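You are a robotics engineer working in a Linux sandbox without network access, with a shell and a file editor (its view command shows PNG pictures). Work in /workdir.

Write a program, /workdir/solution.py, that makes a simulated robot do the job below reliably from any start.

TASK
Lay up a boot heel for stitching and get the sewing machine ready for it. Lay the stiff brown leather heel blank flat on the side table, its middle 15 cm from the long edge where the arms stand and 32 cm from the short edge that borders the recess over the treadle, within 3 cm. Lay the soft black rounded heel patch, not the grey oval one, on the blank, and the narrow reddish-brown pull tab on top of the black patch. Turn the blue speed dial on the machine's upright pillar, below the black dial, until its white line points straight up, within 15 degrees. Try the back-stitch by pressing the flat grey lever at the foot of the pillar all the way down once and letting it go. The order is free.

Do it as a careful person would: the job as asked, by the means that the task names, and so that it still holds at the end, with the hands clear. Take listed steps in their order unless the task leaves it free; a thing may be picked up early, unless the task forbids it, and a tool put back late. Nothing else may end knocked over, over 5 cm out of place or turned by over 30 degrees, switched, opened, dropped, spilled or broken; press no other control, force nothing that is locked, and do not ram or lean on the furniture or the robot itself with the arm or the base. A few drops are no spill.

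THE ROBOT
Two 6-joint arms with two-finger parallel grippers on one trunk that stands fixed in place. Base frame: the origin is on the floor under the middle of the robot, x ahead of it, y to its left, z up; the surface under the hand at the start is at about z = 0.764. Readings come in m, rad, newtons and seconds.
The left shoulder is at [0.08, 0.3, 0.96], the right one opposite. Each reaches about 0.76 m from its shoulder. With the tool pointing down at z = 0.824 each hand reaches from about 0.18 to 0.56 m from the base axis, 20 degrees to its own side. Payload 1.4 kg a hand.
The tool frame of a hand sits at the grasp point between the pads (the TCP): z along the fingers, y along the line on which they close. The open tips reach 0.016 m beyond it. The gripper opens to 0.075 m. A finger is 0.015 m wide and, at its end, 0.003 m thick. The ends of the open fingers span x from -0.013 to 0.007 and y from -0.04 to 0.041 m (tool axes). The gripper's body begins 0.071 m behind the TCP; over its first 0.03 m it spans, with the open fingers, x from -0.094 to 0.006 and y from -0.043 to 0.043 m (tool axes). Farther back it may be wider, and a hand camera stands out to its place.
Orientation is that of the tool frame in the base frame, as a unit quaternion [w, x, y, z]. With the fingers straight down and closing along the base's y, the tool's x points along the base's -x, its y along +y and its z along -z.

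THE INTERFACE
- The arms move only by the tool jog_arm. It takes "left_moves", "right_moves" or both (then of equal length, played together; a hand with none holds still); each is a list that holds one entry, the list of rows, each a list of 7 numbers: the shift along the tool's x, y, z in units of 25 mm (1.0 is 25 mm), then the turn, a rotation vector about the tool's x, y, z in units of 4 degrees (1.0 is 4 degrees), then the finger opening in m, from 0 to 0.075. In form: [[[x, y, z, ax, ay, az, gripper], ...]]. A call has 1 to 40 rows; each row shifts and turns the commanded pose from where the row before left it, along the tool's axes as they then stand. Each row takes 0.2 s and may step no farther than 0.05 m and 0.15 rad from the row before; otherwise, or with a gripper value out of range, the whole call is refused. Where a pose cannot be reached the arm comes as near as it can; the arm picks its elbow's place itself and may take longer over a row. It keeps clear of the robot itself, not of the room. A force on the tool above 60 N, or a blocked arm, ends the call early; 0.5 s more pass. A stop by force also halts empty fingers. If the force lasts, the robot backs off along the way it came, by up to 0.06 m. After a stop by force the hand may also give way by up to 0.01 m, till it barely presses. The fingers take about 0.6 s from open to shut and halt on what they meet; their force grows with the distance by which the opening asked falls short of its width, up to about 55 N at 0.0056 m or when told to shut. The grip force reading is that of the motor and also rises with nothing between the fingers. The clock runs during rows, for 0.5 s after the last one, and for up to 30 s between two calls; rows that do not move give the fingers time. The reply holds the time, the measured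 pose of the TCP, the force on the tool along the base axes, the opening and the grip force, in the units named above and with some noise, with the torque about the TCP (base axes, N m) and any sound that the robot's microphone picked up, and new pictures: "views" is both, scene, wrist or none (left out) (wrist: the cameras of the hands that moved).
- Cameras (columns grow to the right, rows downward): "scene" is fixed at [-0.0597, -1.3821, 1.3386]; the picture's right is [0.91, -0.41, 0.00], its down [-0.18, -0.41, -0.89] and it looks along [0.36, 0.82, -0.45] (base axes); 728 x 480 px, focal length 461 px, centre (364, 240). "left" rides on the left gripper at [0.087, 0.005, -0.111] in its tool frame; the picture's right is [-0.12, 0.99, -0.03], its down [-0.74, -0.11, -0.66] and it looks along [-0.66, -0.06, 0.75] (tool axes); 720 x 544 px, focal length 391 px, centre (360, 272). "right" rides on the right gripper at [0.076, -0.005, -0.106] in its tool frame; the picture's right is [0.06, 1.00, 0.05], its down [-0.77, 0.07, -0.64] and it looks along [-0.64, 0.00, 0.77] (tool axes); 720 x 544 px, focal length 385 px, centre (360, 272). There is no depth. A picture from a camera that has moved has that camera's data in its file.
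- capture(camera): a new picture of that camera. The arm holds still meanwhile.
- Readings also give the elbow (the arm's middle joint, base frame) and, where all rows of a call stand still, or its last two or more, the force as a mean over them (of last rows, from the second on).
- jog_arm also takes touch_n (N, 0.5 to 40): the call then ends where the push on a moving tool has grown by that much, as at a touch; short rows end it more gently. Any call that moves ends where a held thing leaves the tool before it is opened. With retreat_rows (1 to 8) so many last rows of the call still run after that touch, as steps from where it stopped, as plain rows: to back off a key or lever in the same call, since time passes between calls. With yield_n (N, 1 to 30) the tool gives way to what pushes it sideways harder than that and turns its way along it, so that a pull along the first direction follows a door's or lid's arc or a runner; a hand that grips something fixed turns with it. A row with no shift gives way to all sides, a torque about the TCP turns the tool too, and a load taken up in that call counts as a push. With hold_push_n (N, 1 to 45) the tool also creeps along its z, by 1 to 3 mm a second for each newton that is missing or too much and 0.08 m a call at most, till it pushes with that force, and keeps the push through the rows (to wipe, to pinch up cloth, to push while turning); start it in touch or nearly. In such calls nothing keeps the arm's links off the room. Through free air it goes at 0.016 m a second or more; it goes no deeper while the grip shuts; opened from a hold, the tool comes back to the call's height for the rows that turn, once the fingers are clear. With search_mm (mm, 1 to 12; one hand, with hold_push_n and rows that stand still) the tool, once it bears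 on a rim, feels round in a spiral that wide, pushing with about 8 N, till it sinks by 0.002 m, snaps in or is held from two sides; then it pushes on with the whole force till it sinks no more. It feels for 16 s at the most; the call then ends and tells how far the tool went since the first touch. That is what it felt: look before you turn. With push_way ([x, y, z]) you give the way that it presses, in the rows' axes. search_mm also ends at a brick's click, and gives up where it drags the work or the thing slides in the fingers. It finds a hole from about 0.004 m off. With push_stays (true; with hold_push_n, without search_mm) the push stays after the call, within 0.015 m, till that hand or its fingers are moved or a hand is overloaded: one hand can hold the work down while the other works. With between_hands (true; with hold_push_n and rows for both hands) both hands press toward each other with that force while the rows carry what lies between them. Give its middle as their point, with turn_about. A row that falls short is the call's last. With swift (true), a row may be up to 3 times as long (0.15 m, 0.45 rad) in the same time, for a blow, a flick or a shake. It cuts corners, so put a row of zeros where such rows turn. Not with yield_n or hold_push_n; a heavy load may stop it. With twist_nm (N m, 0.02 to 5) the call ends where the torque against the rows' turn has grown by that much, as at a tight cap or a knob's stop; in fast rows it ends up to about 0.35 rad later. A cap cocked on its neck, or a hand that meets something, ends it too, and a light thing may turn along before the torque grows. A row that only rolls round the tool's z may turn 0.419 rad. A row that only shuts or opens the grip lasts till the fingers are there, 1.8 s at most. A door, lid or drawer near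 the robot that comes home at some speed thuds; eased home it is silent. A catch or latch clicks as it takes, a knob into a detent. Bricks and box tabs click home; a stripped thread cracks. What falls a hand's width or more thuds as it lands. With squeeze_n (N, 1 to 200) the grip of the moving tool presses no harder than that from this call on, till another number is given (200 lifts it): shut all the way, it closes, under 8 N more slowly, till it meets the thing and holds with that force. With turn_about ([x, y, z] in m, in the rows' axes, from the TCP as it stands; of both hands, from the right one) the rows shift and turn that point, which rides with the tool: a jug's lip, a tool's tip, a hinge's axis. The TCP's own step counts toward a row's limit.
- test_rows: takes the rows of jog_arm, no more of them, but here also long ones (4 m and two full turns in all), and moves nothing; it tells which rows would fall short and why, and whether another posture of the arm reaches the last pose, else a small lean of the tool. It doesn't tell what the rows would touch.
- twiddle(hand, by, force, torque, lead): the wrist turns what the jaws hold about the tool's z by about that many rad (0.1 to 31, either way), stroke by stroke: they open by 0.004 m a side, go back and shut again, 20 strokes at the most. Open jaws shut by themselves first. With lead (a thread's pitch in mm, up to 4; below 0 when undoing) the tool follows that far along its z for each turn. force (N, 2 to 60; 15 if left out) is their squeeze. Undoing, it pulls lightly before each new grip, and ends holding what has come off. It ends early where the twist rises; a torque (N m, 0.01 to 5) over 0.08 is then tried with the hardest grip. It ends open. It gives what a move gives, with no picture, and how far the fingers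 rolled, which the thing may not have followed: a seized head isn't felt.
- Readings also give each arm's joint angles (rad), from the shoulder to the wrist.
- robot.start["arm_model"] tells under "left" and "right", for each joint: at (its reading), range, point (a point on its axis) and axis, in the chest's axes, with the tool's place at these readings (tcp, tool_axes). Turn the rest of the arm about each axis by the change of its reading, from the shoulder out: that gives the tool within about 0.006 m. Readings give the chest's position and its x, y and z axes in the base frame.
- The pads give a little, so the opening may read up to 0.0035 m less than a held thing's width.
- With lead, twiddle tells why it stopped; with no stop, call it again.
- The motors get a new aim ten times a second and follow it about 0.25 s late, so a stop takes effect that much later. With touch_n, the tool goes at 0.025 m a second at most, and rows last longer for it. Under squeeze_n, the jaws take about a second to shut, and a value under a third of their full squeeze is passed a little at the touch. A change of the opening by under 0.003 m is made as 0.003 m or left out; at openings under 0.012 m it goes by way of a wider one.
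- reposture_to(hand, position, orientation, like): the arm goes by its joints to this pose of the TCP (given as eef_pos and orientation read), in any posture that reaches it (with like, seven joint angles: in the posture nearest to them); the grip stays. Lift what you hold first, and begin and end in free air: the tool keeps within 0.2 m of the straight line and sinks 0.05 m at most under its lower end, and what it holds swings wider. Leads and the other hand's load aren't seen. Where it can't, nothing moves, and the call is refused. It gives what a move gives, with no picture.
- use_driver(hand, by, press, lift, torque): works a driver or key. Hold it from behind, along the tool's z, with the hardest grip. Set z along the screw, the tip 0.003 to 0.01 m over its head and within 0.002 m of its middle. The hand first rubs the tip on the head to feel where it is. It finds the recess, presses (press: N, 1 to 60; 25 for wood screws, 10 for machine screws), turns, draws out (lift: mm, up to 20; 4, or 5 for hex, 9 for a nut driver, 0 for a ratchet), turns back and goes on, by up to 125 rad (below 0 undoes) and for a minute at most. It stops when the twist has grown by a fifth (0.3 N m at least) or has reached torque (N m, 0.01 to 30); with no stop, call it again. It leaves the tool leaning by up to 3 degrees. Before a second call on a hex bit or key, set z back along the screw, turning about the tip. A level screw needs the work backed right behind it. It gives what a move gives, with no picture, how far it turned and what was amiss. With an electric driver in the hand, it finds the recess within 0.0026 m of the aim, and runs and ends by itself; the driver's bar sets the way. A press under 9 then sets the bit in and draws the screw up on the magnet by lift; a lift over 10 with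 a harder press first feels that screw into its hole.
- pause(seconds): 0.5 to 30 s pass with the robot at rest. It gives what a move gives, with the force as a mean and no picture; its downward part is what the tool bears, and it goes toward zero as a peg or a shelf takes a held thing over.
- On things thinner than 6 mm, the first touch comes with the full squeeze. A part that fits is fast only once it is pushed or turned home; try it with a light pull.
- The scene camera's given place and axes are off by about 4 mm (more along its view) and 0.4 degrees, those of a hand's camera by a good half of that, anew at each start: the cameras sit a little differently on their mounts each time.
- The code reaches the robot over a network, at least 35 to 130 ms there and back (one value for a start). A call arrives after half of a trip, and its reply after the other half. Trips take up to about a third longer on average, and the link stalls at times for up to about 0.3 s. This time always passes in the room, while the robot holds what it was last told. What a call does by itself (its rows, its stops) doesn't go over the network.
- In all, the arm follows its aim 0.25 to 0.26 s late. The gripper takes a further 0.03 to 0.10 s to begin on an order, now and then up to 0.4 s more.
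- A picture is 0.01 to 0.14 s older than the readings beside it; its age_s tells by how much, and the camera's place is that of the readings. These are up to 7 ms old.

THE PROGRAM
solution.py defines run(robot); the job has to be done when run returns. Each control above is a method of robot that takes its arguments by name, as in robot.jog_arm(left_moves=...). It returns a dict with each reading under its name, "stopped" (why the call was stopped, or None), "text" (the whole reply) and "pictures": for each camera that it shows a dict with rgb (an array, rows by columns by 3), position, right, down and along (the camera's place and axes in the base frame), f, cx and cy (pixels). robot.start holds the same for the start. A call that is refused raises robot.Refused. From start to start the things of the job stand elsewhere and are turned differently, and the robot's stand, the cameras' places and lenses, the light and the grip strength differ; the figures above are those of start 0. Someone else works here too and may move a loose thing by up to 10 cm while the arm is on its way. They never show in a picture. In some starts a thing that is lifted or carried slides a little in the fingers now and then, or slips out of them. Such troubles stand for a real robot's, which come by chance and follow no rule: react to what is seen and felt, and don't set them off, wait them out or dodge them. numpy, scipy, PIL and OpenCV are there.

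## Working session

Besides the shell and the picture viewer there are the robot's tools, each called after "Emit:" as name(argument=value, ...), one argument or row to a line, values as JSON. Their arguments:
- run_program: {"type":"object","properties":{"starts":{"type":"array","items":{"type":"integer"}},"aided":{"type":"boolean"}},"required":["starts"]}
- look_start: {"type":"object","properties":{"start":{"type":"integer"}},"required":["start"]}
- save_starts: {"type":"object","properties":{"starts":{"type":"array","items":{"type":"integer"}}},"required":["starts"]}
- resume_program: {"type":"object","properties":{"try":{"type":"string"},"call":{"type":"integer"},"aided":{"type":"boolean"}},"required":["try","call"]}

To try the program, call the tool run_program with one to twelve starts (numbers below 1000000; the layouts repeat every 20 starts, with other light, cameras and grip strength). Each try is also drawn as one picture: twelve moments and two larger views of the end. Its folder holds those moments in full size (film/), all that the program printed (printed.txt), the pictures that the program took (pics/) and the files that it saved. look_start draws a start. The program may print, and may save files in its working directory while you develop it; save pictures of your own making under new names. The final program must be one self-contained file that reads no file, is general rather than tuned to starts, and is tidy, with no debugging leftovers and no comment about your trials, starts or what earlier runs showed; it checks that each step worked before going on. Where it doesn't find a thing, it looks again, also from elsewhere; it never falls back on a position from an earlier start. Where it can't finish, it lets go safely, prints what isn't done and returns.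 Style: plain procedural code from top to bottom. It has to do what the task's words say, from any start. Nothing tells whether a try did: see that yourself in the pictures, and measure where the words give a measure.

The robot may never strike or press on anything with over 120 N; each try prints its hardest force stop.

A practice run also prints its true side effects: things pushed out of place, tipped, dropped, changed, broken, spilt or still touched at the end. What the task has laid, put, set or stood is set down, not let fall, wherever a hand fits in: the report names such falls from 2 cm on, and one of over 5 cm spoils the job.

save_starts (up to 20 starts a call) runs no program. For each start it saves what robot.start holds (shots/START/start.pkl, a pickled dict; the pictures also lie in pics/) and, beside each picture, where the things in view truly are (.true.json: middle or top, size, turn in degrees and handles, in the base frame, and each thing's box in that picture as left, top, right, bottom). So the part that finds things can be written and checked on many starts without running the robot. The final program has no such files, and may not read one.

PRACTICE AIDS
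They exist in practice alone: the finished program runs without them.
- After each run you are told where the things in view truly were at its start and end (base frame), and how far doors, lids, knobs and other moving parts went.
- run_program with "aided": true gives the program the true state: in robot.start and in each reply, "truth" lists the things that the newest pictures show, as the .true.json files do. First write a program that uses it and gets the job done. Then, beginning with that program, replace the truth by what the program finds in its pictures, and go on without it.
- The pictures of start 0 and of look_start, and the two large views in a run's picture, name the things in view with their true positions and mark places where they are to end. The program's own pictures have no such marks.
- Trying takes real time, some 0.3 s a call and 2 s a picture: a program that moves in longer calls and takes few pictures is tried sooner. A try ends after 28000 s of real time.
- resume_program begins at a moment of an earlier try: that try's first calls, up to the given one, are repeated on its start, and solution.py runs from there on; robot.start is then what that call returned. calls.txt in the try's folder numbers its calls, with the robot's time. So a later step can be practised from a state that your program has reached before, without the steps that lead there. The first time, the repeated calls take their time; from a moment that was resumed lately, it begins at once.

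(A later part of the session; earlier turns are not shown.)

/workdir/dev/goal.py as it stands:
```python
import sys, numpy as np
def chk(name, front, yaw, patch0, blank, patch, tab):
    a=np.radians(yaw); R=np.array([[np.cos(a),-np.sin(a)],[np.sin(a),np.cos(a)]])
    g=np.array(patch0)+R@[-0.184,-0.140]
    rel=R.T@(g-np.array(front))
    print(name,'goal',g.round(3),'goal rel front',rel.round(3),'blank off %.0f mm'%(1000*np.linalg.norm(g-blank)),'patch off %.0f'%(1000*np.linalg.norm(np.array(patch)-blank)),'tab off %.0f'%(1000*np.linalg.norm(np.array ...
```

Emit:
run_program(
  starts=[700,703,706,709,710],
  aided=false,
)

```text
start 700: the program ran to its end; ended at 238 s after 123 calls; force stops 0; side effects: none; picture: runs/038_start700/film.png
truly, at the start (base frame, m): speed dial middle [0.617, 0.102, 0.939], turned to 55.0 degrees (shut -60.0, open 60.0); reverse lever middle [0.587, 0.161, 0.841], turned to -0.0 degrees (shut 0.0, open 14.0); flat heel counter blank middle [0.298, 0.041, 0.766], turned -4.0 degrees; front of the side table top [0.26, -0.59, 0.764], turned -94.0 degrees; black heel patch middle [0.503, -0.065, 0.765], its own corners [[0.462, -0.033, 0.765], [0.458, -0.092, 0.765], [0.545, -0.09, 0.765], [0.548, -0.047, 0.765]], 100% lying open; brown pull tab middle [0.498, -0.276, 0.765], its own corners [[0.437, -0.258, 0.765], [0.435, -0.285, 0.765], [0.56, -0.293, 0.765], [0.561, -0.267, 0.765]], 100% lying open; grey toe patch middle [0.244, -0.468, 0.765], its own corners [[0.201, -0.436, 0.765], [0.202, -0.502, 0.765], [0.287, -0.49, 0.765], [0.286, -0.445, 0.765]], 100% lying open; winder spindle middle [0.642, -0.221, 0.826], turned to 0.0 degrees (shut 0.0, open 360.0); green winder key middle [0.635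, -0.16, 0.823], slid to -0.0 (shut 0.0, open 0.002); boot buckle middle [0.624, -0.466, 0.826], turned -58.0 degrees; stitch length dial middle [0.618, 0.132, 1.024], turned to 0.0 degrees (shut -60.0, open 60.0); boot buckle middle [0.707, -0.423, 0.83], turned -74.0 degrees; red bobbin middle [0.64, -0.095, 0.773], turned -94.0 degrees; spare boot upper middle [0.685, -0.506, 0.792], its own corners [[0.435, -0.44, 0.769], [0.426, -0.688, 0.765], [0.934, -0.58, 0.765], [0.822, -0.369, 0.765]], 93% lying open; grey bobbin middle [0.643, -0.057, 0.773], turned -94.0 degrees; white bobbin middle [0.682, -0.098, 0.773], turned -94.0 degrees
truly, at the end (base frame, m): speed dial middle [0.617, 0.102, 0.939], turned to -2.8 degrees (shut -60.0, open 60.0); reverse lever middle [0.587, 0.161, 0.841], turned to -0.0 degrees (shut 0.0, open 14.0); flat heel counter blank middle [0.31, -0.188, 0.766], turned -5.0 degrees; front of the side table top [0.26, -0.59, 0.764], turned -94.0 degrees; black heel patch middle [0.308, -0.187, 0.769], its own corners [[0.267, -0.154, 0.769], [0.262, -0.213, 0.769], [0.349, -0.212, 0.769], [0.353, -0.169, 0.769]], 100% lying open; brown pull tab middle [0.306, -0.188, 0.771], its own corners [[0.245, -0.169, 0.771], [0.243, -0.196, 0.771], [0.367, -0.207, 0.771], [0.37, -0.18, 0.771]], 100% lying open; grey toe patch middle [0.244, -0.468, 0.765], its own corners [[0.201, -0.436, 0.765], [0.202, -0.502, 0.765], [0.287, -0.49, 0.765], [0.286, -0.445, 0.765]], 100% lying open; boot buckle middle [0.624, -0.466, 0.826], turned -58.0 degrees; spare boot upper middle [0.685, -0.506, 0.792], its own corners [[0.435, -0.44, 0.769], [0.426, -0.688, 0.765], [0.934, -0.58, 0.765], [0.822, -0.369, 0.765]], 93% lying open; winder spindle middle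 [0.642, -0.221, 0.826], turned to 0.0 degrees (shut 0.0, open 360.0); boot buckle middle [0.707, -0.423, 0.83], turned -74.0 degrees; boot upper at the machine middle [0.661, 0.597, 0.782], its own corners [[0.434, 0.667, 0.71], [0.413, 0.416, 0.723], [0.908, 0.517, 0.769], [0.8, 0.732, 0.765]], 93% lying open; stitch length dial middle [0.618, 0.132, 1.024], turned to 0.0 degrees (shut -60.0, open 60.0); green winder key middle [0.635, -0.16, 0.823], slid to -0.0 (shut 0.0, open 0.002)
truly, parts that move: speed dial turns from -60 (shut) to 60 (open) degrees: 55 at the start, -2.8 to 55 on the way, -2.8 at the end; reverse lever turns from 0 (shut) to 14 (open) degrees: -0 at the start, -0 to 14 on the way, -0 at the end; winder spindle turns from 0 (shut) to 360 (open) degrees: 0 at the start, 0 to 0 on the way, 0 at the end; green winder key slides from 0 (shut) to 2 (open) mm: -0 at the start, -0 to -0 on the way, -0 at the end; stitch length dial turns from -60 (shut) to 60 (open) degrees: 0 at the start, 0 to 0 on the way, 0 at the end; power switch turns from -12 (shut) to 12 (open) degrees: 12 at the start, 12 to 12 on the way, 12 at the end; handwheel turns from 0 (shut) to 360 (open) degrees: 0 at the start, 0 to 0 on the way, 0 at the end; hook cover turns from 0 (shut) to 120 (open) degrees: -0 at the start, -0 to -0 on the way, -0 at the end
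Trying again: the right arm stopped: stopped in row 20 (right hand): the held thing left the tool; the commanded pose is now the measured one.
All done.

start 703: the program ran to its end; ended at 227 s after 119 calls; force stops 0; side effects: none; picture: runs/038_start703/film.png
truly, at the start (base frame, m): speed dial middle [0.658, 0.115, 0.931], turned to 55.0 degrees (shut -60.0, open 60.0); reverse lever middle [0.628, 0.175, 0.832], turned to -0.0 degrees (shut 0.0, open 14.0); flat heel counter blank middle [0.251, -0.101, 0.757], turned -5.0 degrees; front of the side table top [0.295, -0.573, 0.756], turned -95.0 degrees; black heel patch middle [0.542, -0.051, 0.756], its own corners [[0.501, -0.018, 0.756], [0.497, -0.077, 0.756], [0.584, -0.076, 0.756], [0.587, -0.033, 0.756]], 100% lying open; brown pull tab middle [0.536, -0.261, 0.756], its own corners [[0.474, -0.243, 0.756], [0.472, -0.27, 0.756], [0.597, -0.28, 0.756], [0.599, -0.253, 0.756]], 100% lying open; grey toe patch middle [0.28, -0.452, 0.756], its own corners [[0.237, -0.419, 0.756], [0.237, -0.485, 0.756], [0.323, -0.474, 0.756], [0.322, -0.429, 0.756]], 100% lying open; winder spindle middle [0.68, -0.207, 0.817], turned to 0.0 degrees (shut 0.0, open 360.0); boot buckle middle [0.66, -0.453, 0.818], turned -58.0 degrees; stitch length dial middle [0.659, 0.145, 1.016], turned to 0.0 degrees (shut -60.0, open 60.0); boot buckle middle [0.743, -0.41, 0.821], turned -74.0 degrees; spare boot upper middle [0.72, -0.493, 0.783], its own corners [[0.471, -0.425, 0.761], [0.46, -0.673, 0.757], [0.969, -0.569, 0.757], [0.859, -0.357, 0.756]], 93% lying open; red bobbin middle [0.671, -0.076, 0.764], turned -92.0 degrees; power switch middle [0.64, 0.104, 1.118], turned to 12.0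 degrees (shut -12.0, open 12.0); grey bobbin middle [0.673, -0.038, 0.764], turned -92.0 degrees; knee lifter middle [0.617, 0.237, 0.555], turned to -0.0 degrees (shut 0.0, open 14.0)
truly, at the end (base frame, m): speed dial middle [0.658, 0.115, 0.931], turned to 1.4 degrees (shut -60.0, open 60.0); reverse lever middle [0.628, 0.175, 0.832], turned to -0.0 degrees (shut 0.0, open 14.0); flat heel counter blank middle [0.355, -0.173, 0.757], turned -4.0 degrees; front of the side table top [0.295, -0.573, 0.756], turned -95.0 degrees; black heel patch middle [0.355, -0.173, 0.76], its own corners [[0.314, -0.141, 0.76], [0.31, -0.2, 0.76], [0.397, -0.198, 0.76], [0.4, -0.154, 0.76]], 100% lying open; brown pull tab middle [0.354, -0.174, 0.762], its own corners [[0.293, -0.156, 0.762], [0.291, -0.182, 0.762], [0.415, -0.192, 0.762], [0.418, -0.166, 0.762]], 100% lying open; grey toe patch middle [0.28, -0.452, 0.756], its own corners [[0.237, -0.419, 0.756], [0.237, -0.485, 0.756], [0.323, -0.474, 0.756], [0.322, -0.429, 0.756]], 100% lying open; boot buckle middle [0.66, -0.453, 0.818], turned -58.0 degrees; spare boot upper middle [0.72, -0.493, 0.783], its own corners [[0.471, -0.425, 0.761], [0.46, -0.673, 0.757], [0.969, -0.569, 0.757], [0.859, -0.357, 0.756]], 93% lying open; black buckle strap middle [0.528, -0.742, 0.756], its own corners [[0.448, -0.722, 0.756], [0.446, -0.75, 0.756], [0.607, -0.761, 0.756], [0.609, -0.736, 0.756]], 100% lying open; winder spindle middle [0.68, -0.207, 0.817], turned to 0.0 degrees (shut 0.0, open 360.0); boot buckle middle [0.743, -0.41, 0.821], turned -74.0 degrees; stitch length dial middle [0.659, 0.145, 1.016], turned to 0.0 degrees (shut -60.0, open 60.0); boot upper at the machine middle [0.706, 0.609, 0.773], its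 own corners [[0.48, 0.682, 0.701], [0.457, 0.431, 0.715], [0.952, 0.528, 0.76], [0.846, 0.743, 0.756]], 93% lying open
truly, parts that move: speed dial turns from -60 (shut) to 60 (open) degrees: 55 at the start, 1.4 to 55 on the way, 1.4 at the end; reverse lever turns from 0 (shut) to 14 (open) degrees: -0 at the start, -0 to 14 on the way, -0 at the end; winder spindle turns from 0 (shut) to 360 (open) degrees: 0 at the start, 0 to 0 on the way, 0 at the end; stitch length dial turns from -60 (shut) to 60 (open) degrees: 0 at the start, 0 to 0 on the way, 0 at the end; power switch turns from -12 (shut) to 12 (open) degrees: 12 at the start, 12 to 12 on the way, 12 at the end; knee lifter turns from 0 (shut) to 14 (open) degrees: -0 at the start, -0 to -0 on the way, -0 at the end; green winder key slides from 0 (shut) to 2 (open) mm: -0 at the start, -0 to -0 on the way, -0 at the end; handwheel turns from 0 (shut) to 360 (open) degrees: 0 at the start, 0 to 0 on the way, 0 at the end
All done.

start 706: the program ran to its end; ended at 275 s after 138 calls; force stops 0; side effects: none; picture: runs/038_start706/film.png
truly, at the start (base frame, m): speed dial middle [0.582, 0.164, 0.943], turned to 55.0 degrees (shut -60.0, open 60.0); reverse lever middle [0.549, 0.222, 0.845], turned to -0.0 degrees (shut 0.0, open 14.0); flat heel counter blank middle [0.251, 0.089, 0.77], turned -1.0 degrees; front of the side table top [0.258, -0.543, 0.768], turned -91.0 degrees; black heel patch middle [0.476, -0.008, 0.769], its own corners [[0.433, 0.023, 0.769], [0.432, -0.037, 0.769], [0.519, -0.031, 0.769], [0.52, 0.013, 0.769]], 100% lying open; brown pull tab middle [0.481, -0.218, 0.769], its own corners [[0.419, -0.203, 0.769], [0.418, -0.23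, 0.769], [0.543, -0.233, 0.769], [0.544, -0.206, 0.769]], 100% lying open; grey toe patch middle [0.236, -0.422, 0.769], its own corners [[0.191, -0.392, 0.769], [0.195, -0.458, 0.769], [0.28, -0.442, 0.769], [0.277, -0.397, 0.769]], 100% lying open; boot buckle middle [0.615, -0.403, 0.83], turned -55.0 degrees; stitch length dial middle [0.582, 0.194, 1.028], turned to 0.0 degrees (shut -60.0, open 60.0); green winder key middle [0.612, -0.096, 0.827], slid to -0.0 (shut 0.0, open 0.002); spare boot upper middle [0.678, -0.44, 0.796], its own corners [[0.425, -0.385, 0.773], [0.428, -0.634, 0.769], [0.93, -0.502, 0.769], [0.809, -0.296, 0.769]], 93% lying open; boot buckle middle [0.696, -0.356, 0.833], turned -71.0 degrees; hook cover middle [0.635, 0.515, 0.933], turned to -0.0 degrees (shut 0.0, open 120.0); blue pre-tension knob middle [0.569, 0.448, 1.136], turned to 0.0 degrees (shut -90.0, open 90.0); knee lifter middle [0.535, 0.283, 0.568], turned to -0.0 degrees (shut 0.0, open 14.0); roller foot middle [0.625, 0.568, 0.964], turned to -0.0 degrees (shut 0.0, open 360.0)
truly, at the end (base frame, m): speed dial middle [0.582, 0.164, 0.943], turned to -1.0 degrees (shut -60.0, open 60.0); reverse lever middle [0.549, 0.222, 0.845], turned to -0.0 degrees (shut 0.0, open 14.0); flat heel counter blank middle [0.282, -0.142, 0.77], turned -2.0 degrees; front of the side table top [0.258, -0.543, 0.768], turned -91.0 degrees; black heel patch middle [0.282, -0.144, 0.773], its own corners [[0.239, -0.113, 0.773], [0.237, -0.172, 0.773], [0.324, -0.167, 0.773], [0.326, -0.123, 0.773]], 100% lying open; brown pull tab middle [0.28, -0.145, 0.775], its own corners [[0.218, -0.129, 0.775], [0.217, -0.156, 0.775], [0.342, -0.161, 0.774], [0.343, -0.134, 0.775]],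 100% lying open; grey toe patch middle [0.236, -0.422, 0.769], its own corners [[0.191, -0.392, 0.769], [0.195, -0.458, 0.769], [0.28, -0.442, 0.769], [0.277, -0.397, 0.769]], 100% lying open; thread tension nut middle [0.572, 0.494, 1.064], turned to 0.0 degrees (shut -90.0, open 90.0); blue pre-tension knob middle [0.569, 0.448, 1.136], turned to 0.0 degrees (shut -90.0, open 90.0); boot buckle middle [0.615, -0.403, 0.83], turned -55.0 degrees; hook cover middle [0.635, 0.515, 0.933], turned to -0.0 degrees (shut 0.0, open 120.0); roller foot middle [0.625, 0.568, 0.964], turned to -0.0 degrees (shut 0.0, open 360.0); presser bar middle [0.63, 0.563, 0.994], slid to -0.0 (shut 0.0, open 0.012); stitch length dial middle [0.582, 0.194, 1.028], turned to 0.0 degrees (shut -60.0, open 60.0); spare boot upper middle [0.678, -0.44, 0.796], its own corners [[0.425, -0.385, 0.773], [0.428, -0.634, 0.769], [0.93, -0.502, 0.769], [0.809, -0.296, 0.769]], 93% lying open; black buckle strap middle [0.499, -0.699, 0.769], its own corners [[0.419, -0.683, 0.769], [0.418, -0.711, 0.769], [0.579, -0.714, 0.769], [0.58, -0.688, 0.769]], 100% lying open
truly, parts that move: speed dial turns from -60 (shut) to 60 (open) degrees: 55 at the start, -1 to 55 on the way, -1 at the end; reverse lever turns from 0 (shut) to 14 (open) degrees: -0 at the start, -0 to 14 on the way, -0 at the end; stitch length dial turns from -60 (shut) to 60 (open) degrees: 0 at the start, 0 to 0 on the way, 0 at the end; green winder key slides from 0 (shut) to 2 (open) mm: -0 at the start, -0 to -0 on the way, -0 at the end; hook cover turns from 0 (shut) to 120 (open) degrees: -0 at the start, -0 to -0 on the way, -0 at the end; blue pre-tension knob turns from -90 (shut) to 90 (open) degrees: 0 at the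 start, 0 to 0 on the way, 0 at the end; knee lifter turns from 0 (shut) to 14 (open) degrees: -0 at the start, -0 to -0 on the way, -0 at the end; roller foot turns from 0 (shut) to 360 (open) degrees: -0 at the start, -0 to -0 on the way, -0 at the end
All done.

start 709: the program ran to its end; ended at 230 s after 124 calls; force stops 0; side effects: none; picture: runs/038_start709/film.png
truly, at the start (base frame, m): speed dial middle [0.609, 0.199, 0.932], turned to 55.0 degrees (shut -60.0, open 60.0); reverse lever middle [0.57, 0.253, 0.834], turned to -0.0 degrees (shut 0.0, open 14.0); flat heel counter blank middle [0.253, -0.086, 0.759], turned 4.0 degrees; front of the side table top [0.357, -0.537, 0.757], turned -86.0 degrees; black heel patch middle [0.521, 0.017, 0.758], its own corners [[0.475, 0.043, 0.758], [0.48, -0.016, 0.758], [0.565, -0.001, 0.758], [0.562, 0.042, 0.758]], 100% lying open; brown pull tab middle [0.546, -0.192, 0.758], its own corners [[0.483, -0.183, 0.758], [0.485, -0.21, 0.758], [0.61, -0.2, 0.758], [0.608, -0.173, 0.758]], 100% lying open; grey toe patch middle [0.323, -0.419, 0.758], its own corners [[0.276, -0.393, 0.758], [0.286, -0.459, 0.758], [0.369, -0.434, 0.758], [0.361, -0.39, 0.758]], 100% lying open; stitch length dial middle [0.606, 0.229, 1.017], turned to 0.0 degrees (shut -60.0, open 60.0); boot buckle middle [0.699, -0.362, 0.819], turned -49.0 degrees; hook cover middle [0.626, 0.554, 0.922], turned to -0.0 degrees (shut 0.0, open 120.0); blue pre-tension knob middle [0.567, 0.48, 1.125], turned to 0.0 degrees (shut -90.0, open 90.0); knee lifter middle [0.55, 0.313, 0.557], turned to -0.0 degrees (shut 0.0, open 14.0); spare boot upper middle [0.765, -0.392, 0.785], its own corners [[0.507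, -0.364, 0.762], [0.535, -0.611, 0.758], [1.022, -0.429, 0.758], [0.881, -0.236, 0.758]], 93% lying open; roller foot middle [0.611, 0.606, 0.953], turned to -0.0 degrees (shut 0.0, open 360.0); black bobbin middle [0.684, 0.09, 0.766], turned -102.0 degrees; boot buckle middle [0.774, -0.307, 0.822], turned -65.0 degrees
truly, at the end (base frame, m): speed dial middle [0.609, 0.199, 0.932], turned to -0.8 degrees (shut -60.0, open 60.0); reverse lever middle [0.57, 0.253, 0.834], turned to -0.0 degrees (shut 0.0, open 14.0); flat heel counter blank middle [0.352, -0.136, 0.759], turned 4.0 degrees; front of the side table top [0.357, -0.537, 0.757], turned -86.0 degrees; black heel patch middle [0.352, -0.137, 0.762], its own corners [[0.306, -0.11, 0.762], [0.311, -0.17, 0.762], [0.397, -0.155, 0.762], [0.393, -0.112, 0.762]], 100% lying open; brown pull tab middle [0.351, -0.137, 0.764], its own corners [[0.288, -0.129, 0.764], [0.29, -0.155, 0.764], [0.415, -0.146, 0.763], [0.413, -0.119, 0.763]], 100% lying open; grey toe patch middle [0.323, -0.419, 0.758], its own corners [[0.276, -0.393, 0.758], [0.286, -0.459, 0.758], [0.369, -0.434, 0.758], [0.361, -0.39, 0.758]], 100% lying open; thread tension nut middle [0.565, 0.527, 1.053], turned to 0.0 degrees (shut -90.0, open 90.0); blue pre-tension knob middle [0.567, 0.48, 1.125], turned to 0.0 degrees (shut -90.0, open 90.0); hook cover middle [0.626, 0.554, 0.922], turned to -0.0 degrees (shut 0.0, open 120.0); roller foot middle [0.611, 0.606, 0.953], turned to -0.0 degrees (shut 0.0, open 360.0); stitch length dial middle [0.606, 0.229, 1.017], turned to 0.0 degrees (shut -60.0, open 60.0); presser bar middle [0.617, 0.6, 0.983], slid to -0.0 (shut 0.0, open 0.012); boot buckle middle [0.512, 0.726, 0.808],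 turned -51.0 degrees; power switch middle [0.593, 0.185, 1.119], turned to 12.0 degrees (shut -12.0, open 12.0); boot buckle middle [0.699, -0.362, 0.819], turned -49.0 degrees
truly, parts that move: speed dial turns from -60 (shut) to 60 (open) degrees: 55 at the start, -0.8 to 55 on the way, -0.8 at the end; reverse lever turns from 0 (shut) to 14 (open) degrees: -0 at the start, -0 to 14 on the way, -0 at the end; stitch length dial turns from -60 (shut) to 60 (open) degrees: 0 at the start, 0 to 0 on the way, 0 at the end; hook cover turns from 0 (shut) to 120 (open) degrees: -0 at the start, -0 to -0 on the way, -0 at the end; blue pre-tension knob turns from -90 (shut) to 90 (open) degrees: 0 at the start, 0 to 0 on the way, 0 at the end; knee lifter turns from 0 (shut) to 14 (open) degrees: -0 at the start, -0 to -0 on the way, -0 at the end; roller foot turns from 0 (shut) to 360 (open) degrees: -0 at the start, -0 to -0 on the way, -0 at the end; presser bar slides from 0 (shut) to 12 (open) mm: -0 at the start, -0 to -0 on the way, -0 at the end
All done.

start 710: the program ran to its end; ended at 248 s after 130 calls; force stops 0; side effects: none; picture: runs/038_start710/film.png
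truly, at the start (base frame, m): speed dial middle [0.655, 0.074, 0.943], turned to 55.0 degrees (shut -60.0, open 60.0); reverse lever middle [0.622, 0.132, 0.845], turned to -0.0 degrees (shut 0.0, open 14.0); flat heel counter blank middle [0.377, 0.002, 0.77], turned -2.0 degrees; front of the side table top [0.32, -0.629, 0.768], turned -92.0 degrees; black heel patch middle [0.546, -0.097, 0.769], its own corners [[0.503, -0.066, 0.769], [0.501, -0.125, 0.769], [0.588, -0.121, 0.769], [0.59, -0.077, 0.769]], 100% lying open; brown pull tab middle [0.547, -0.307, 0.769], its own corners [[0.486, -0.292, 0.769], [0.484, -0.318, 0.769], [0.609, -0.323, 0.769], [0.61, -0.296, 0.769]], 100% lying open; grey toe patch middle [0.3, -0.508, 0.769], its own corners [[0.255, -0.477, 0.769], [0.259, -0.543, 0.769], [0.343, -0.528, 0.769], [0.341, -0.483, 0.769]], 100% lying open; red bobbin middle [0.661, -0.113, 0.777], turned -106.0 degrees; boot buckle middle [0.679, -0.494, 0.83], turned -56.0 degrees; stitch length dial middle [0.655, 0.104, 1.028], turned to 0.0 degrees (shut -60.0, open 60.0); white bobbin middle [0.702, -0.125, 0.777], turned -106.0 degrees; grey bobbin middle [0.672, -0.077, 0.777], turned -106.0 degrees; red bobbin dish middle [0.692, -0.083, 0.775], turned -106.0 degrees; boot upper at the machine middle [0.683, 0.569, 0.786], its own corners [[0.454, 0.632, 0.713], [0.441, 0.381, 0.727], [0.932, 0.498, 0.772], [0.817, 0.709, 0.768]], 93% lying open; boot buckle middle [0.761, -0.448, 0.833], turned -72.0 degrees; empty bobbin middle [0.712, -0.089, 0.777], turned -106.0 degrees
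truly, at the end (base frame, m): speed dial middle [0.655, 0.074, 0.943], turned to -1.4 degrees (shut -60.0, open 60.0); reverse lever middle [0.622, 0.132, 0.845], turned to -0.0 degrees (shut 0.0, open 14.0); flat heel counter blank middle [0.354, -0.229, 0.77], turned -3.0 degrees; front of the side table top [0.32, -0.629, 0.768], turned -92.0 degrees; black heel patch middle [0.352, -0.23, 0.773], its own corners [[0.31, -0.198, 0.773], [0.307, -0.258, 0.773], [0.394, -0.254, 0.773], [0.396, -0.211, 0.773]], 100% lying open; brown pull tab middle [0.349, -0.23, 0.775], its own corners [[0.288, -0.213, 0.774], [0.286, -0.24, 0.774], [0.411, -0.246, 0.774], [0.413, -0.219, 0.774]], 100% lying open; grey toe patch middle [0.3, -0.508, 0.769], its own corners [[0.255, -0.477, 0.769], [0.259, -0.543, 0.769], [0.343, -0.528, 0.769], [0.341, -0.483, 0.769]], 100% lying open; boot buckle middle [0.679, -0.494, 0.83], turned -56.0 degrees; hook cover middle [0.712, 0.424, 0.933], turned to -0.0 degrees (shut 0.0, open 120.0); boot upper at the machine middle [0.683, 0.569, 0.786], its own corners [[0.454, 0.632, 0.713], [0.441, 0.381, 0.727], [0.932, 0.498, 0.772], [0.817, 0.709, 0.768]], 93% lying open; spare boot upper middle [0.741, -0.532, 0.795], its own corners [[0.489, -0.474, 0.773], [0.489, -0.722, 0.769], [0.993, -0.598, 0.769], [0.875, -0.39, 0.768]], 93% lying open; boot buckle middle [0.761, -0.448, 0.833], turned -72.0 degrees
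truly, parts that move: speed dial turns from -60 (shut) to 60 (open) degrees: 55 at the start, -1.4 to 55 on the way, -1.4 at the end; reverse lever turns from 0 (shut) to 14 (open) degrees: -0 at the start, -0 to 14 on the way, -0 at the end; stitch length dial turns from -60 (shut) to 60 (open) degrees: 0 at the start, 0 to 0 on the way, 0 at the end; green winder key slides from 0 (shut) to 2 (open) mm: -0 at the start, -0 to -0 on the way, -0 at the end; winder spindle turns from 0 (shut) to 360 (open) degrees: 0 at the start, 0 to 0 on the way, 0 at the end; power switch turns from -12 (shut) to 12 (open) degrees: 12 at the start, 12 to 12 on the way, 12 at the end; handwheel turns from 0 (shut) to 360 (open) degrees: 0 at the start, 0 to 0 on the way, 0 at the end; lid of the mint box turns from 0 (shut) to 110 (open) degrees: -0 at the start, -0 to -0 on the way, -0 at the end
Trying again: the right arm stopped: stopped in row 14 (right hand): the held thing left the tool; the commanded pose is now the measured one.
All done.
```

```bash
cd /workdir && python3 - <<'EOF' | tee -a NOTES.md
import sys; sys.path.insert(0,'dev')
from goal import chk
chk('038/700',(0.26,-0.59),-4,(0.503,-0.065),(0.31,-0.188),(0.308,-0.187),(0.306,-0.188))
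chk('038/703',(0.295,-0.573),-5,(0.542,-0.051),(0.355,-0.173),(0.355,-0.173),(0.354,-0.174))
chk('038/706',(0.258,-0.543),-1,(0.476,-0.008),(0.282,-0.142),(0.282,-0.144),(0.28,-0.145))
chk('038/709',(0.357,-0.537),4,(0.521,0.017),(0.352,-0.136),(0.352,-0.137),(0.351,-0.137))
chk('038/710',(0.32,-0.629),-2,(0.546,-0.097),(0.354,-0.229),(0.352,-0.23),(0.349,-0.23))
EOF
for s in 700 706 710; do awk '{printf "%s", ($4=="capture"?"C":($4=="jog_arm"?".":"R"))} END{print ""}' runs/038_start$s/calls.txt | cut -c45-; done
```

```text
038/700 goal [ 0.31  -0.192] goal rel front [0.022 0.401] blank off 4 mm patch off 2 tab off 2
038/703 goal [ 0.346 -0.174] goal rel front [0.017 0.402] blank off 9 mm patch off 0 tab off 1
038/706 goal [ 0.29  -0.145] goal rel front [0.025 0.399] blank off 8 mm patch off 2 tab off 2
038/709 goal [ 0.347 -0.135] goal rel front [0.018 0.401] blank off 5 mm patch off 1 tab off 1
038/710 goal [ 0.357 -0.23 ] goal rel front [0.023 0.4  ] blank off 4 mm patch off 2 tab off 3
............................C........RR.C.C.......C.........C.C......C.......C.
........................C..........C.C.C...............C.C.......C.........C.C......C.......C.
.................C.........RR.C.C...........C.C.C.......C.........C.C.......C.......C.
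```

Emit:
run_program(
  starts=[711,712,716,718,719],
  aided=false,
)

```text
start 711: the program ran to its end; ended at 236 s after 124 calls; force stops 0; side effects: none; picture: runs/039_start711/film.png
truly, at the start (base frame, m): speed dial middle [0.64, 0.156, 0.934], turned to 55.0 degrees (shut -60.0, open 60.0); reverse lever middle [0.603, 0.211, 0.836], turned to -0.0 degrees (shut 0.0, open 14.0); flat heel counter blank middle [0.378, -0.133, 0.761], turned 2.0 degrees; front of the side table top [0.363, -0.571, 0.759], turned -88.0 degrees; black heel patch middle [0.545, -0.023, 0.76], its own corners [[0.5, 0.005, 0.76], [0.503, -0.054, 0.76], [0.589, -0.043, 0.76], [0.587, 0.001, 0.76]], 100% lying open; brown pull tab middle [0.564, -0.232, 0.76], its own corners [[0.501, -0.221, 0.76], [0.502, -0.248, 0.76], [0.627, -0.243, 0.76], [0.625, -0.216, 0.76]], 100% lying open; grey toe patch middle [0.333, -0.452, 0.76], its own corners [[0.286, -0.425, 0.76], [0.295, -0.491, 0.76], [0.378, -0.469, 0.76], [0.372, -0.424, 0.76]], 100% lying open; stitch length dial middle [0.637, 0.186, 1.019], turned to 0.0 degrees (shut -60.0, open 60.0); boot buckle middle [0.71, -0.408, 0.821], turned -51.0 degrees; winder spindle middle [0.701, -0.161, 0.82], turned to 0.0 degrees (shut 0.0, open 360.0); hook cover middle [0.669, 0.51, 0.924], turned to -0.0 degrees (shut 0.0, open 120.0); power switch middle [0.623, 0.143, 1.121], turned to 12.0 degrees (shut -12.0, open 12.0); knee lifter middle [0.584, 0.272, 0.559], turned to -0.0 degrees (shut 0.0, open 14.0); spare boot upper middle [0.775, -0.44, 0.786], its own corners [[0.519, -0.403, 0.764], [0.538, -0.651, 0.76], [1.031, -0.486, 0.76], [0.896, -0.288, 0.759]], 93% lying open; boot buckle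 middle [0.788, -0.355, 0.824], turned -67.0 degrees; black bobbin middle [0.712, 0.048, 0.768], turned -87.0 degrees
truly, at the end (base frame, m): speed dial middle [0.64, 0.156, 0.934], turned to -0.7 degrees (shut -60.0, open 60.0); reverse lever middle [0.603, 0.211, 0.836], turned to -0.0 degrees (shut 0.0, open 14.0); flat heel counter blank middle [0.367, -0.168, 0.761], turned 3.0 degrees; front of the side table top [0.363, -0.571, 0.759], turned -88.0 degrees; black heel patch middle [0.367, -0.167, 0.764], its own corners [[0.322, -0.14, 0.764], [0.326, -0.199, 0.764], [0.412, -0.186, 0.764], [0.409, -0.143, 0.764]], 100% lying open; brown pull tab middle [0.366, -0.169, 0.766], its own corners [[0.303, -0.159, 0.765], [0.304, -0.186, 0.765], [0.429, -0.178, 0.765], [0.428, -0.151, 0.765]], 100% lying open; grey toe patch middle [0.333, -0.452, 0.76], its own corners [[0.286, -0.425, 0.76], [0.295, -0.491, 0.76], [0.378, -0.469, 0.76], [0.372, -0.424, 0.76]], 100% lying open; hook cover middle [0.669, 0.51, 0.924], turned to -0.0 degrees (shut 0.0, open 120.0); stitch length dial middle [0.637, 0.186, 1.019], turned to 0.0 degrees (shut -60.0, open 60.0); boot upper at the machine middle [0.628, 0.653, 0.777], its own corners [[0.394, 0.697, 0.704], [0.401, 0.446, 0.718], [0.882, 0.601, 0.763], [0.75, 0.802, 0.759]], 93% lying open; boot buckle middle [0.71, -0.408, 0.821], turned -51.0 degrees; power switch middle [0.623, 0.143, 1.121], turned to 12.0 degrees (shut -12.0, open 12.0); black buckle strap middle [0.614, -0.711, 0.76], its own corners [[0.533, -0.7, 0.76], [0.534, -0.728, 0.76], [0.695, -0.72, 0.76], [0.694, -0.694, 0.76]], 100% lying open
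truly, parts that move: speed dial turns from -60 (shut) to 60 (open) degrees: 55 at the start, -0.7 to 55 on the way, -0.7 at the end; reverse lever turns from 0 (shut) to 14 (open) degrees: -0 at the start, -0 to 14 on the way, -0 at the end; stitch length dial turns from -60 (shut) to 60 (open) degrees: 0 at the start, 0 to 0 on the way, 0 at the end; winder spindle turns from 0 (shut) to 360 (open) degrees: 0 at the start, 0 to 0 on the way, 0 at the end; hook cover turns from 0 (shut) to 120 (open) degrees: -0 at the start, -0 to -0 on the way, -0 at the end; power switch turns from -12 (shut) to 12 (open) degrees: 12 at the start, 12 to 12 on the way, 12 at the end; knee lifter turns from 0 (shut) to 14 (open) degrees: -0 at the start, -0 to -0 on the way, -0 at the end; green winder key slides from 0 (shut) to 2 (open) mm: -0 at the start, -0 to -0 on the way, -0 at the end
All done.

start 712: the program ran to its end; ended at 231 s after 123 calls; force stops 0; side effects: none; picture: runs/039_start712/film.png
truly, at the start (base frame, m): speed dial middle [0.611, 0.092, 0.942], turned to 55.0 degrees (shut -60.0, open 60.0); reverse lever middle [0.577, 0.149, 0.844], turned to -0.0 degrees (shut 0.0, open 14.0); flat heel counter blank middle [0.324, -0.189, 0.769], turned 0.0 degrees; front of the side table top [0.299, -0.621, 0.767], turned -90.0 degrees; black heel patch middle [0.508, -0.083, 0.768], its own corners [[0.465, -0.053, 0.768], [0.464, -0.112, 0.768], [0.551, -0.105, 0.768], [0.551, -0.061, 0.768]], 100% lying open; brown pull tab middle [0.517, -0.293, 0.768], its own corners [[0.454, -0.279, 0.768], [0.454, -0.306, 0.768], [0.579, -0.307, 0.768], [0.579, -0.28, 0.768]], 100% lying open; grey toe patch middle [0.275, -0.501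, 0.768], its own corners [[0.23, -0.471, 0.768], [0.235, -0.538, 0.768], [0.32, -0.52, 0.768], [0.316, -0.475, 0.768]], 100% lying open; winder spindle middle [0.657, -0.229, 0.828], turned to 0.0 degrees (shut 0.0, open 360.0); stitch length dial middle [0.611, 0.122, 1.027], turned to 0.0 degrees (shut -60.0, open 60.0); boot buckle middle [0.654, -0.475, 0.829], turned -54.0 degrees; red bobbin middle [0.612, -0.093, 0.776], turned -104.0 degrees; white bobbin middle [0.652, -0.103, 0.776], turned -104.0 degrees; grey bobbin middle [0.621, -0.056, 0.776], turned -104.0 degrees; red bobbin dish middle [0.641, -0.061, 0.774], turned -104.0 degrees; boot buckle middle [0.734, -0.426, 0.832], turned -70.0 degrees; empty bobbin middle [0.661, -0.066, 0.776], turned -104.0 degrees
truly, at the end (base frame, m): speed dial middle [0.611, 0.092, 0.942], turned to -0.7 degrees (shut -60.0, open 60.0); reverse lever middle [0.577, 0.149, 0.844], turned to -0.0 degrees (shut 0.0, open 14.0); flat heel counter blank middle [0.326, -0.221, 0.769], turned 0.0 degrees; front of the side table top [0.299, -0.621, 0.767], turned -90.0 degrees; black heel patch middle [0.323, -0.22, 0.772], its own corners [[0.28, -0.19, 0.772], [0.28, -0.249, 0.772], [0.367, -0.242, 0.772], [0.367, -0.198, 0.772]], 100% lying open; brown pull tab middle [0.32, -0.221, 0.774], its own corners [[0.258, -0.207, 0.774], [0.258, -0.234, 0.774], [0.383, -0.235, 0.774], [0.383, -0.208, 0.774]], 100% lying open; grey toe patch middle [0.275, -0.501, 0.768], its own corners [[0.23, -0.471, 0.768], [0.235, -0.538, 0.768], [0.32, -0.52, 0.768], [0.316, -0.475, 0.768]], 100% lying open; hook cover middle [0.657, 0.443, 0.932], turned to -0.0 degrees (shut 0.0, open 120.0); boot buckle middle [0.654, -0.475,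 0.829], turned -54.0 degrees; boot upper at the machine middle [0.624, 0.588, 0.785], its own corners [[0.393, 0.644, 0.712], [0.388, 0.392, 0.726], [0.875, 0.525, 0.772], [0.753, 0.732, 0.768]], 93% lying open; spare boot upper middle [0.718, -0.51, 0.795], its own corners [[0.464, -0.461, 0.772], [0.471, -0.709, 0.768], [0.971, -0.569, 0.768], [0.846, -0.365, 0.768]], 93% lying open; stitch length dial middle [0.611, 0.122, 1.027], turned to 0.0 degrees (shut -60.0, open 60.0); boot buckle middle [0.734, -0.426, 0.832], turned -70.0 degrees
truly, parts that move: speed dial turns from -60 (shut) to 60 (open) degrees: 55 at the start, -0.7 to 55 on the way, -0.7 at the end; reverse lever turns from 0 (shut) to 14 (open) degrees: -0 at the start, -0 to 14 on the way, -0 at the end; winder spindle turns from 0 (shut) to 360 (open) degrees: 0 at the start, 0 to 0 on the way, 0 at the end; stitch length dial turns from -60 (shut) to 60 (open) degrees: 0 at the start, 0 to 0 on the way, 0 at the end; green winder key slides from 0 (shut) to 2 (open) mm: -0 at the start, -0 to -0 on the way, -0 at the end; handwheel turns from 0 (shut) to 360 (open) degrees: 0 at the start, 0 to 0 on the way, 0 at the end; roller foot turns from 0 (shut) to 360 (open) degrees: -0 at the start, -0 to -0 on the way, -0 at the end; hook cover turns from 0 (shut) to 120 (open) degrees: -0 at the start, -0 to -0 on the way, -0 at the end
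All done.

start 716: the program ran to its end; ended at 229 s after 123 calls; force stops 0; side effects: none; picture: runs/039_start716/film.png
truly, at the start (base frame, m): speed dial middle [0.596, 0.153, 0.932], turned to 55.0 degrees (shut -60.0, open 60.0); reverse lever middle [0.561, 0.209, 0.834], turned to -0.0 degrees (shut 0.0, open 14.0); flat heel counter blank middle [0.216, -0.018, 0.759], turned 1.0 degrees; front of the side table top [0.297, -0.565, 0.757], turned -89.0 degrees; black heel patch middle [0.496, -0.023, 0.758], its own corners [[0.452, 0.006, 0.758], [0.453, -0.053, 0.758], [0.54, -0.044, 0.758], [0.539, -0.001, 0.758]], 100% lying open; brown pull tab middle [0.508, -0.233, 0.758], its own corners [[0.446, -0.22, 0.758], [0.446, -0.247, 0.758], [0.571, -0.246, 0.758], [0.571, -0.219, 0.758]], 100% lying open; grey toe patch middle [0.271, -0.446, 0.758], its own corners [[0.225, -0.417, 0.758], [0.232, -0.483, 0.758], [0.316, -0.464, 0.758], [0.311, -0.419, 0.758]], 100% lying open; stitch length dial middle [0.595, 0.183, 1.017], turned to 0.0 degrees (shut -60.0, open 60.0); boot buckle middle [0.649, -0.413, 0.819], turned -53.0 degrees; thread tension nut middle [0.573, 0.483, 1.054], turned to 0.0 degrees (shut -90.0, open 90.0); blue pre-tension knob middle [0.573, 0.436, 1.125], turned to 0.0 degrees (shut -90.0, open 90.0); boot buckle middle [0.729, -0.362, 0.823], turned -69.0 degrees; spare boot upper middle [0.713, -0.447, 0.785], its own corners [[0.459, -0.402, 0.763], [0.471, -0.65, 0.759], [0.968, -0.501, 0.758], [0.839, -0.299, 0.758]], 93% lying open; knee lifter middle [0.544, 0.27, 0.557], turned to -0.0 degrees (shut 0.0, open 14.0); red bobbin middle [0.649, -0.043, 0.766], turned -94.0 degrees; white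 bobbin middle [0.69, -0.046, 0.766], turned -94.0 degrees
truly, at the end (base frame, m): speed dial middle [0.596, 0.153, 0.932], turned to -1.6 degrees (shut -60.0, open 60.0); reverse lever middle [0.561, 0.209, 0.834], turned to -0.0 degrees (shut 0.0, open 14.0); flat heel counter blank middle [0.319, -0.162, 0.759], turned 1.0 degrees; front of the side table top [0.297, -0.565, 0.757], turned -89.0 degrees; black heel patch middle [0.319, -0.164, 0.762], its own corners [[0.276, -0.134, 0.762], [0.276, -0.194, 0.762], [0.363, -0.185, 0.762], [0.363, -0.142, 0.762]], 100% lying open; brown pull tab middle [0.317, -0.164, 0.764], its own corners [[0.255, -0.151, 0.764], [0.255, -0.177, 0.764], [0.38, -0.178, 0.764], [0.38, -0.151, 0.764]], 100% lying open; grey toe patch middle [0.271, -0.446, 0.758], its own corners [[0.225, -0.417, 0.758], [0.232, -0.483, 0.758], [0.316, -0.464, 0.758], [0.311, -0.419, 0.758]], 100% lying open; thread tension nut middle [0.573, 0.483, 1.054], turned to 0.0 degrees (shut -90.0, open 90.0); blue pre-tension knob middle [0.573, 0.436, 1.125], turned to 0.0 degrees (shut -90.0, open 90.0); hook cover middle [0.636, 0.506, 0.922], turned to -0.0 degrees (shut 0.0, open 120.0); boot buckle middle [0.649, -0.413, 0.819], turned -53.0 degrees; stitch length dial middle [0.595, 0.183, 1.017], turned to 0.0 degrees (shut -60.0, open 60.0); boot upper at the machine middle [0.6, 0.65, 0.775], its own corners [[0.368, 0.701, 0.703], [0.367, 0.45, 0.717], [0.852, 0.591, 0.762], [0.726, 0.796, 0.758]], 93% lying open; spare boot upper middle [0.713, -0.447, 0.785], its own corners [[0.459, -0.402, 0.763], [0.471, -0.65, 0.759], [0.968, -0.501, 0.758], [0.839, -0.299, 0.758]], 93% lying open; black buckle strap middle [0.544, -0.712, 0.758],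 its own corners [[0.463, -0.699, 0.758], [0.464, -0.728, 0.758], [0.625, -0.724, 0.758], [0.624, -0.699, 0.758]], 100% lying open; boot buckle middle [0.729, -0.362, 0.823], turned -69.0 degrees
truly, parts that move: speed dial turns from -60 (shut) to 60 (open) degrees: 55 at the start, -1.6 to 55 on the way, -1.6 at the end; reverse lever turns from 0 (shut) to 14 (open) degrees: -0 at the start, -0 to 14 on the way, -0 at the end; stitch length dial turns from -60 (shut) to 60 (open) degrees: 0 at the start, 0 to 0 on the way, 0 at the end; thread tension nut turns from -90 (shut) to 90 (open) degrees: 0 at the start, 0 to 0 on the way, 0 at the end; blue pre-tension knob turns from -90 (shut) to 90 (open) degrees: 0 at the start, 0 to 0 on the way, 0 at the end; knee lifter turns from 0 (shut) to 14 (open) degrees: -0 at the start, -0 to -0 on the way, -0 at the end; winder spindle turns from 0 (shut) to 360 (open) degrees: 0 at the start, 0 to 0 on the way, 0 at the end; green winder key slides from 0 (shut) to 2 (open) mm: -0 at the start, -0 to -0 on the way, -0 at the end
All done.

start 718: the program ran to its end; ended at 225 s after 121 calls; force stops 0; side effects: none; picture: runs/039_start718/film.png
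truly, at the start (base frame, m): speed dial middle [0.627, 0.059, 0.934], turned to 55.0 degrees (shut -60.0, open 60.0); reverse lever middle [0.597, 0.119, 0.836], turned to -0.0 degrees (shut 0.0, open 14.0); flat heel counter blank middle [0.262, -0.078, 0.761], turned -5.0 degrees; front of the side table top [0.257, -0.625, 0.759], turned -95.0 degrees; black heel patch middle [0.509, -0.106, 0.76], its own corners [[0.469, -0.072, 0.76], [0.464, -0.131, 0.76], [0.551, -0.131, 0.76], [0.554, -0.088, 0.76]], 100% lying open; brown pull tab middle [0.501, -0.316, 0.76], its own corners [[0.439, -0.297, 0.76], [0.437, -0.324, 0.76], [0.562, -0.335, 0.76], [0.564, -0.308, 0.76]], 100% lying open; winder spindle middle [0.646, -0.264, 0.82], turned to 0.0 degrees (shut 0.0, open 360.0); green winder key middle [0.639, -0.203, 0.818], slid to -0.0 (shut 0.0, open 0.002); grey toe patch middle [0.243, -0.503, 0.76], its own corners [[0.2, -0.47, 0.76], [0.2, -0.537, 0.76], [0.285, -0.526, 0.76], [0.285, -0.481, 0.76]], 100% lying open; boot buckle middle [0.623, -0.509, 0.821], turned -59.0 degrees; grey bobbin middle [0.631, -0.094, 0.768], turned -110.0 degrees; stitch length dial middle [0.629, 0.089, 1.019], turned to 0.0 degrees (shut -60.0, open 60.0); red bobbin dish middle [0.651, -0.101, 0.766], turned -110.0 degrees; empty bobbin middle [0.671, -0.108, 0.768], turned -110.0 degrees; boot buckle middle [0.706, -0.467, 0.824], turned -75.0 degrees; black bobbin middle [0.644, -0.058, 0.768], turned -110.0 degrees
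truly, at the end (base frame, m): speed dial middle [0.627, 0.059, 0.934], turned to -0.4 degrees (shut -60.0, open 60.0); reverse lever middle [0.597, 0.119, 0.836], turned to -0.0 degrees (shut 0.0, open 14.0); flat heel counter blank middle [0.314, -0.226, 0.761], turned -6.0 degrees; front of the side table top [0.257, -0.625, 0.759], turned -95.0 degrees; black heel patch middle [0.316, -0.226, 0.764], its own corners [[0.276, -0.192, 0.764], [0.27, -0.251, 0.764], [0.357, -0.252, 0.764], [0.361, -0.208, 0.764]], 100% lying open; brown pull tab middle [0.317, -0.228, 0.766], its own corners [[0.256, -0.208, 0.766], [0.253, -0.234, 0.766], [0.377, -0.248, 0.765], [0.38, -0.221, 0.766]], 100% lying open; grey toe patch middle [0.243, -0.503, 0.76], its own corners [[0.2, -0.47, 0.76], [0.2, -0.537, 0.76], [0.285, -0.526, 0.76], [0.285, -0.481, 0.76]], 100% lying open; boot buckle middle [0.623, -0.509, 0.821], turned -59.0 degrees; hook cover middle [0.702, 0.406, 0.924], turned to -0.0 degrees (shut 0.0, open 120.0); winder spindle middle [0.646, -0.264, 0.82], turned to 0.0 degrees (shut 0.0, open 360.0); spare boot upper middle [0.683, -0.549, 0.787], its own corners [[0.434, -0.479, 0.764], [0.421, -0.727, 0.76], [0.93, -0.629, 0.76], [0.823, -0.415, 0.76]], 93% lying open; boot upper at the machine middle [0.68, 0.553, 0.777], its own corners [[0.455, 0.628, 0.704], [0.429, 0.378, 0.718], [0.926, 0.469, 0.764], [0.821, 0.685, 0.76]], 93% lying open; boot buckle middle [0.706, -0.467, 0.824], turned -75.0 degrees; black buckle strap middle [0.487, -0.796, 0.76], its own corners [[0.408, -0.775, 0.76], [0.406, -0.803, 0.76], [0.567, -0.816, 0.76], [0.569, -0.791, 0.76]], 100% lying open
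truly, parts that move: speed dial turns from -60 (shut) to 60 (open) degrees: 55 at the start, -0.4 to 55 on the way, -0.4 at the end; reverse lever turns from 0 (shut) to 14 (open) degrees: -0 at the start, -0 to 14 on the way, -0 at the end; winder spindle turns from 0 (shut) to 360 (open) degrees: 0 at the start, 0 to 0 on the way, 0 at the end; green winder key slides from 0 (shut) to 2 (open) mm: -0 at the start, -0 to -0 on the way, -0 at the end; stitch length dial turns from -60 (shut) to 60 (open) degrees: 0 at the start, 0 to 0 on the way, 0 at the end; power switch turns from -12 (shut) to 12 (open) degrees: 12 at the start, 12 to 12 on the way, 12 at the end; handwheel turns from 0 (shut) to 360 (open) degrees: 0 at the start, 0 to 0 on the way, 0 at the end; hook cover turns from 0 (shut) to 120 (open) degrees: -0 at the start, -0 to -0 on the way, -0 at the end
All done.

start 719: the program ran to its end; ended at 265 s after 135 calls; force stops 0; side effects: none; picture: runs/039_start719/film.png
truly, at the start (base frame, m): speed dial middle [0.663, 0.073, 0.935], turned to 55.0 degrees (shut -60.0, open 60.0); reverse lever middle [0.631, 0.131, 0.837], turned to -0.0 degrees (shut 0.0, open 14.0); flat heel counter blank middle [0.357, -0.042, 0.762], turned -2.0 degrees; front of the side table top [0.328, -0.629, 0.76], turned -92.0 degrees; black heel patch middle [0.554, -0.098, 0.761], its own corners [[0.512, -0.066, 0.761], [0.51, -0.126, 0.761], [0.597, -0.121, 0.761], [0.598, -0.078, 0.761]], 100% lying open; brown pull tab middle [0.556, -0.308, 0.761], its own corners [[0.494, -0.292, 0.761], [0.493, -0.319, 0.761], [0.618, -0.324, 0.761], [0.619, -0.297, 0.761]], 100% lying open; grey toe patch middle [0.308, -0.508, 0.761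], its own corners [[0.264, -0.477, 0.761], [0.267, -0.544, 0.761], [0.352, -0.529, 0.761], [0.35, -0.484, 0.761]], 100% lying open; thread tension nut middle [0.657, 0.403, 1.057], turned to 0.0 degrees (shut -90.0, open 90.0); hook cover middle [0.721, 0.423, 0.925], turned to -0.0 degrees (shut 0.0, open 120.0); boot buckle middle [0.688, -0.494, 0.822], turned -56.0 degrees; stitch length dial middle [0.663, 0.103, 1.02], turned to 0.0 degrees (shut -60.0, open 60.0); roller foot middle [0.712, 0.477, 0.956], turned to -0.0 degrees (shut 0.0, open 360.0); presser bar middle [0.717, 0.471, 0.986], slid to -0.0 (shut 0.0, open 0.012); grey bobbin middle [0.694, -0.085, 0.769], turned -92.0 degrees; boot buckle middle [0.627, 0.608, 0.811], turned -58.0 degrees; boot upper at the machine middle [0.692, 0.569, 0.778], its own corners [[0.463, 0.632, 0.706], [0.449, 0.381, 0.719], [0.941, 0.497, 0.765], [0.826, 0.708, 0.761]], 93% lying open
truly, at the end (base frame, m): reverse lever middle [0.631, 0.131, 0.837], turned to -0.0 degrees (shut 0.0, open 14.0); flat heel counter blank middle [0.368, -0.23, 0.762], turned -2.0 degrees; front of the side table top [0.328, -0.629, 0.76], turned -92.0 degrees; black heel patch middle [0.368, -0.23, 0.765], its own corners [[0.325, -0.199, 0.765], [0.324, -0.259, 0.765], [0.41, -0.253, 0.765], [0.411, -0.209, 0.765]], 100% lying open; brown pull tab middle [0.365, -0.232, 0.767], its own corners [[0.303, -0.218, 0.767], [0.302, -0.245, 0.767], [0.427, -0.246, 0.767], [0.428, -0.219, 0.767]], 100% lying open; grey toe patch middle [0.308, -0.508, 0.761], its own corners [[0.264, -0.477, 0.761], [0.267, -0.544, 0.761], [0.352, -0.529, 0.761], [0.35, -0.484, 0.761]], 100% lying open; thread tension nut middle [0.657, 0.403, 1.057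], turned to 0.0 degrees (shut -90.0, open 90.0); blue pre-tension knob middle [0.654, 0.357, 1.128], turned to 0.0 degrees (shut -90.0, open 90.0); boot buckle middle [0.627, 0.608, 0.811], turned -58.0 degrees; roller foot middle [0.712, 0.477, 0.956], turned to -0.0 degrees (shut 0.0, open 360.0); boot buckle middle [0.688, -0.494, 0.822], turned -56.0 degrees; hook cover middle [0.721, 0.423, 0.925], turned to -0.0 degrees (shut 0.0, open 120.0); presser bar middle [0.717, 0.471, 0.986], slid to -0.0 (shut 0.0, open 0.012); boot upper at the machine middle [0.692, 0.569, 0.778], its own corners [[0.463, 0.632, 0.706], [0.449, 0.381, 0.719], [0.941, 0.497, 0.765], [0.826, 0.708, 0.761]], 93% lying open; spare boot upper middle [0.75, -0.532, 0.788], its own corners [[0.498, -0.474, 0.765], [0.497, -0.723, 0.761], [1.001, -0.599, 0.761], [0.883, -0.391, 0.761]], 93% lying open
truly, parts that move: speed dial turns from -60 (shut) to 60 (open) degrees: 55 at the start, 1.2 to 55 on the way, 1.2 at the end; reverse lever turns from 0 (shut) to 14 (open) degrees: -0 at the start, -0 to 14 on the way, -0 at the end; thread tension nut turns from -90 (shut) to 90 (open) degrees: 0 at the start, 0 to 0 on the way, 0 at the end; hook cover turns from 0 (shut) to 120 (open) degrees: -0 at the start, -0 to -0 on the way, -0 at the end; stitch length dial turns from -60 (shut) to 60 (open) degrees: 0 at the start, 0 to 0 on the way, 0 at the end; roller foot turns from 0 (shut) to 360 (open) degrees: -0 at the start, -0 to -0 on the way, -0 at the end; presser bar slides from 0 (shut) to 12 (open) mm: -0 at the start, -0 to -0 on the way, -0 at the end; green winder key slides from 0 (shut) to 2 (open) mm: -0 at the start, -0 to -0 on the way, -0 at the end
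All done.
```

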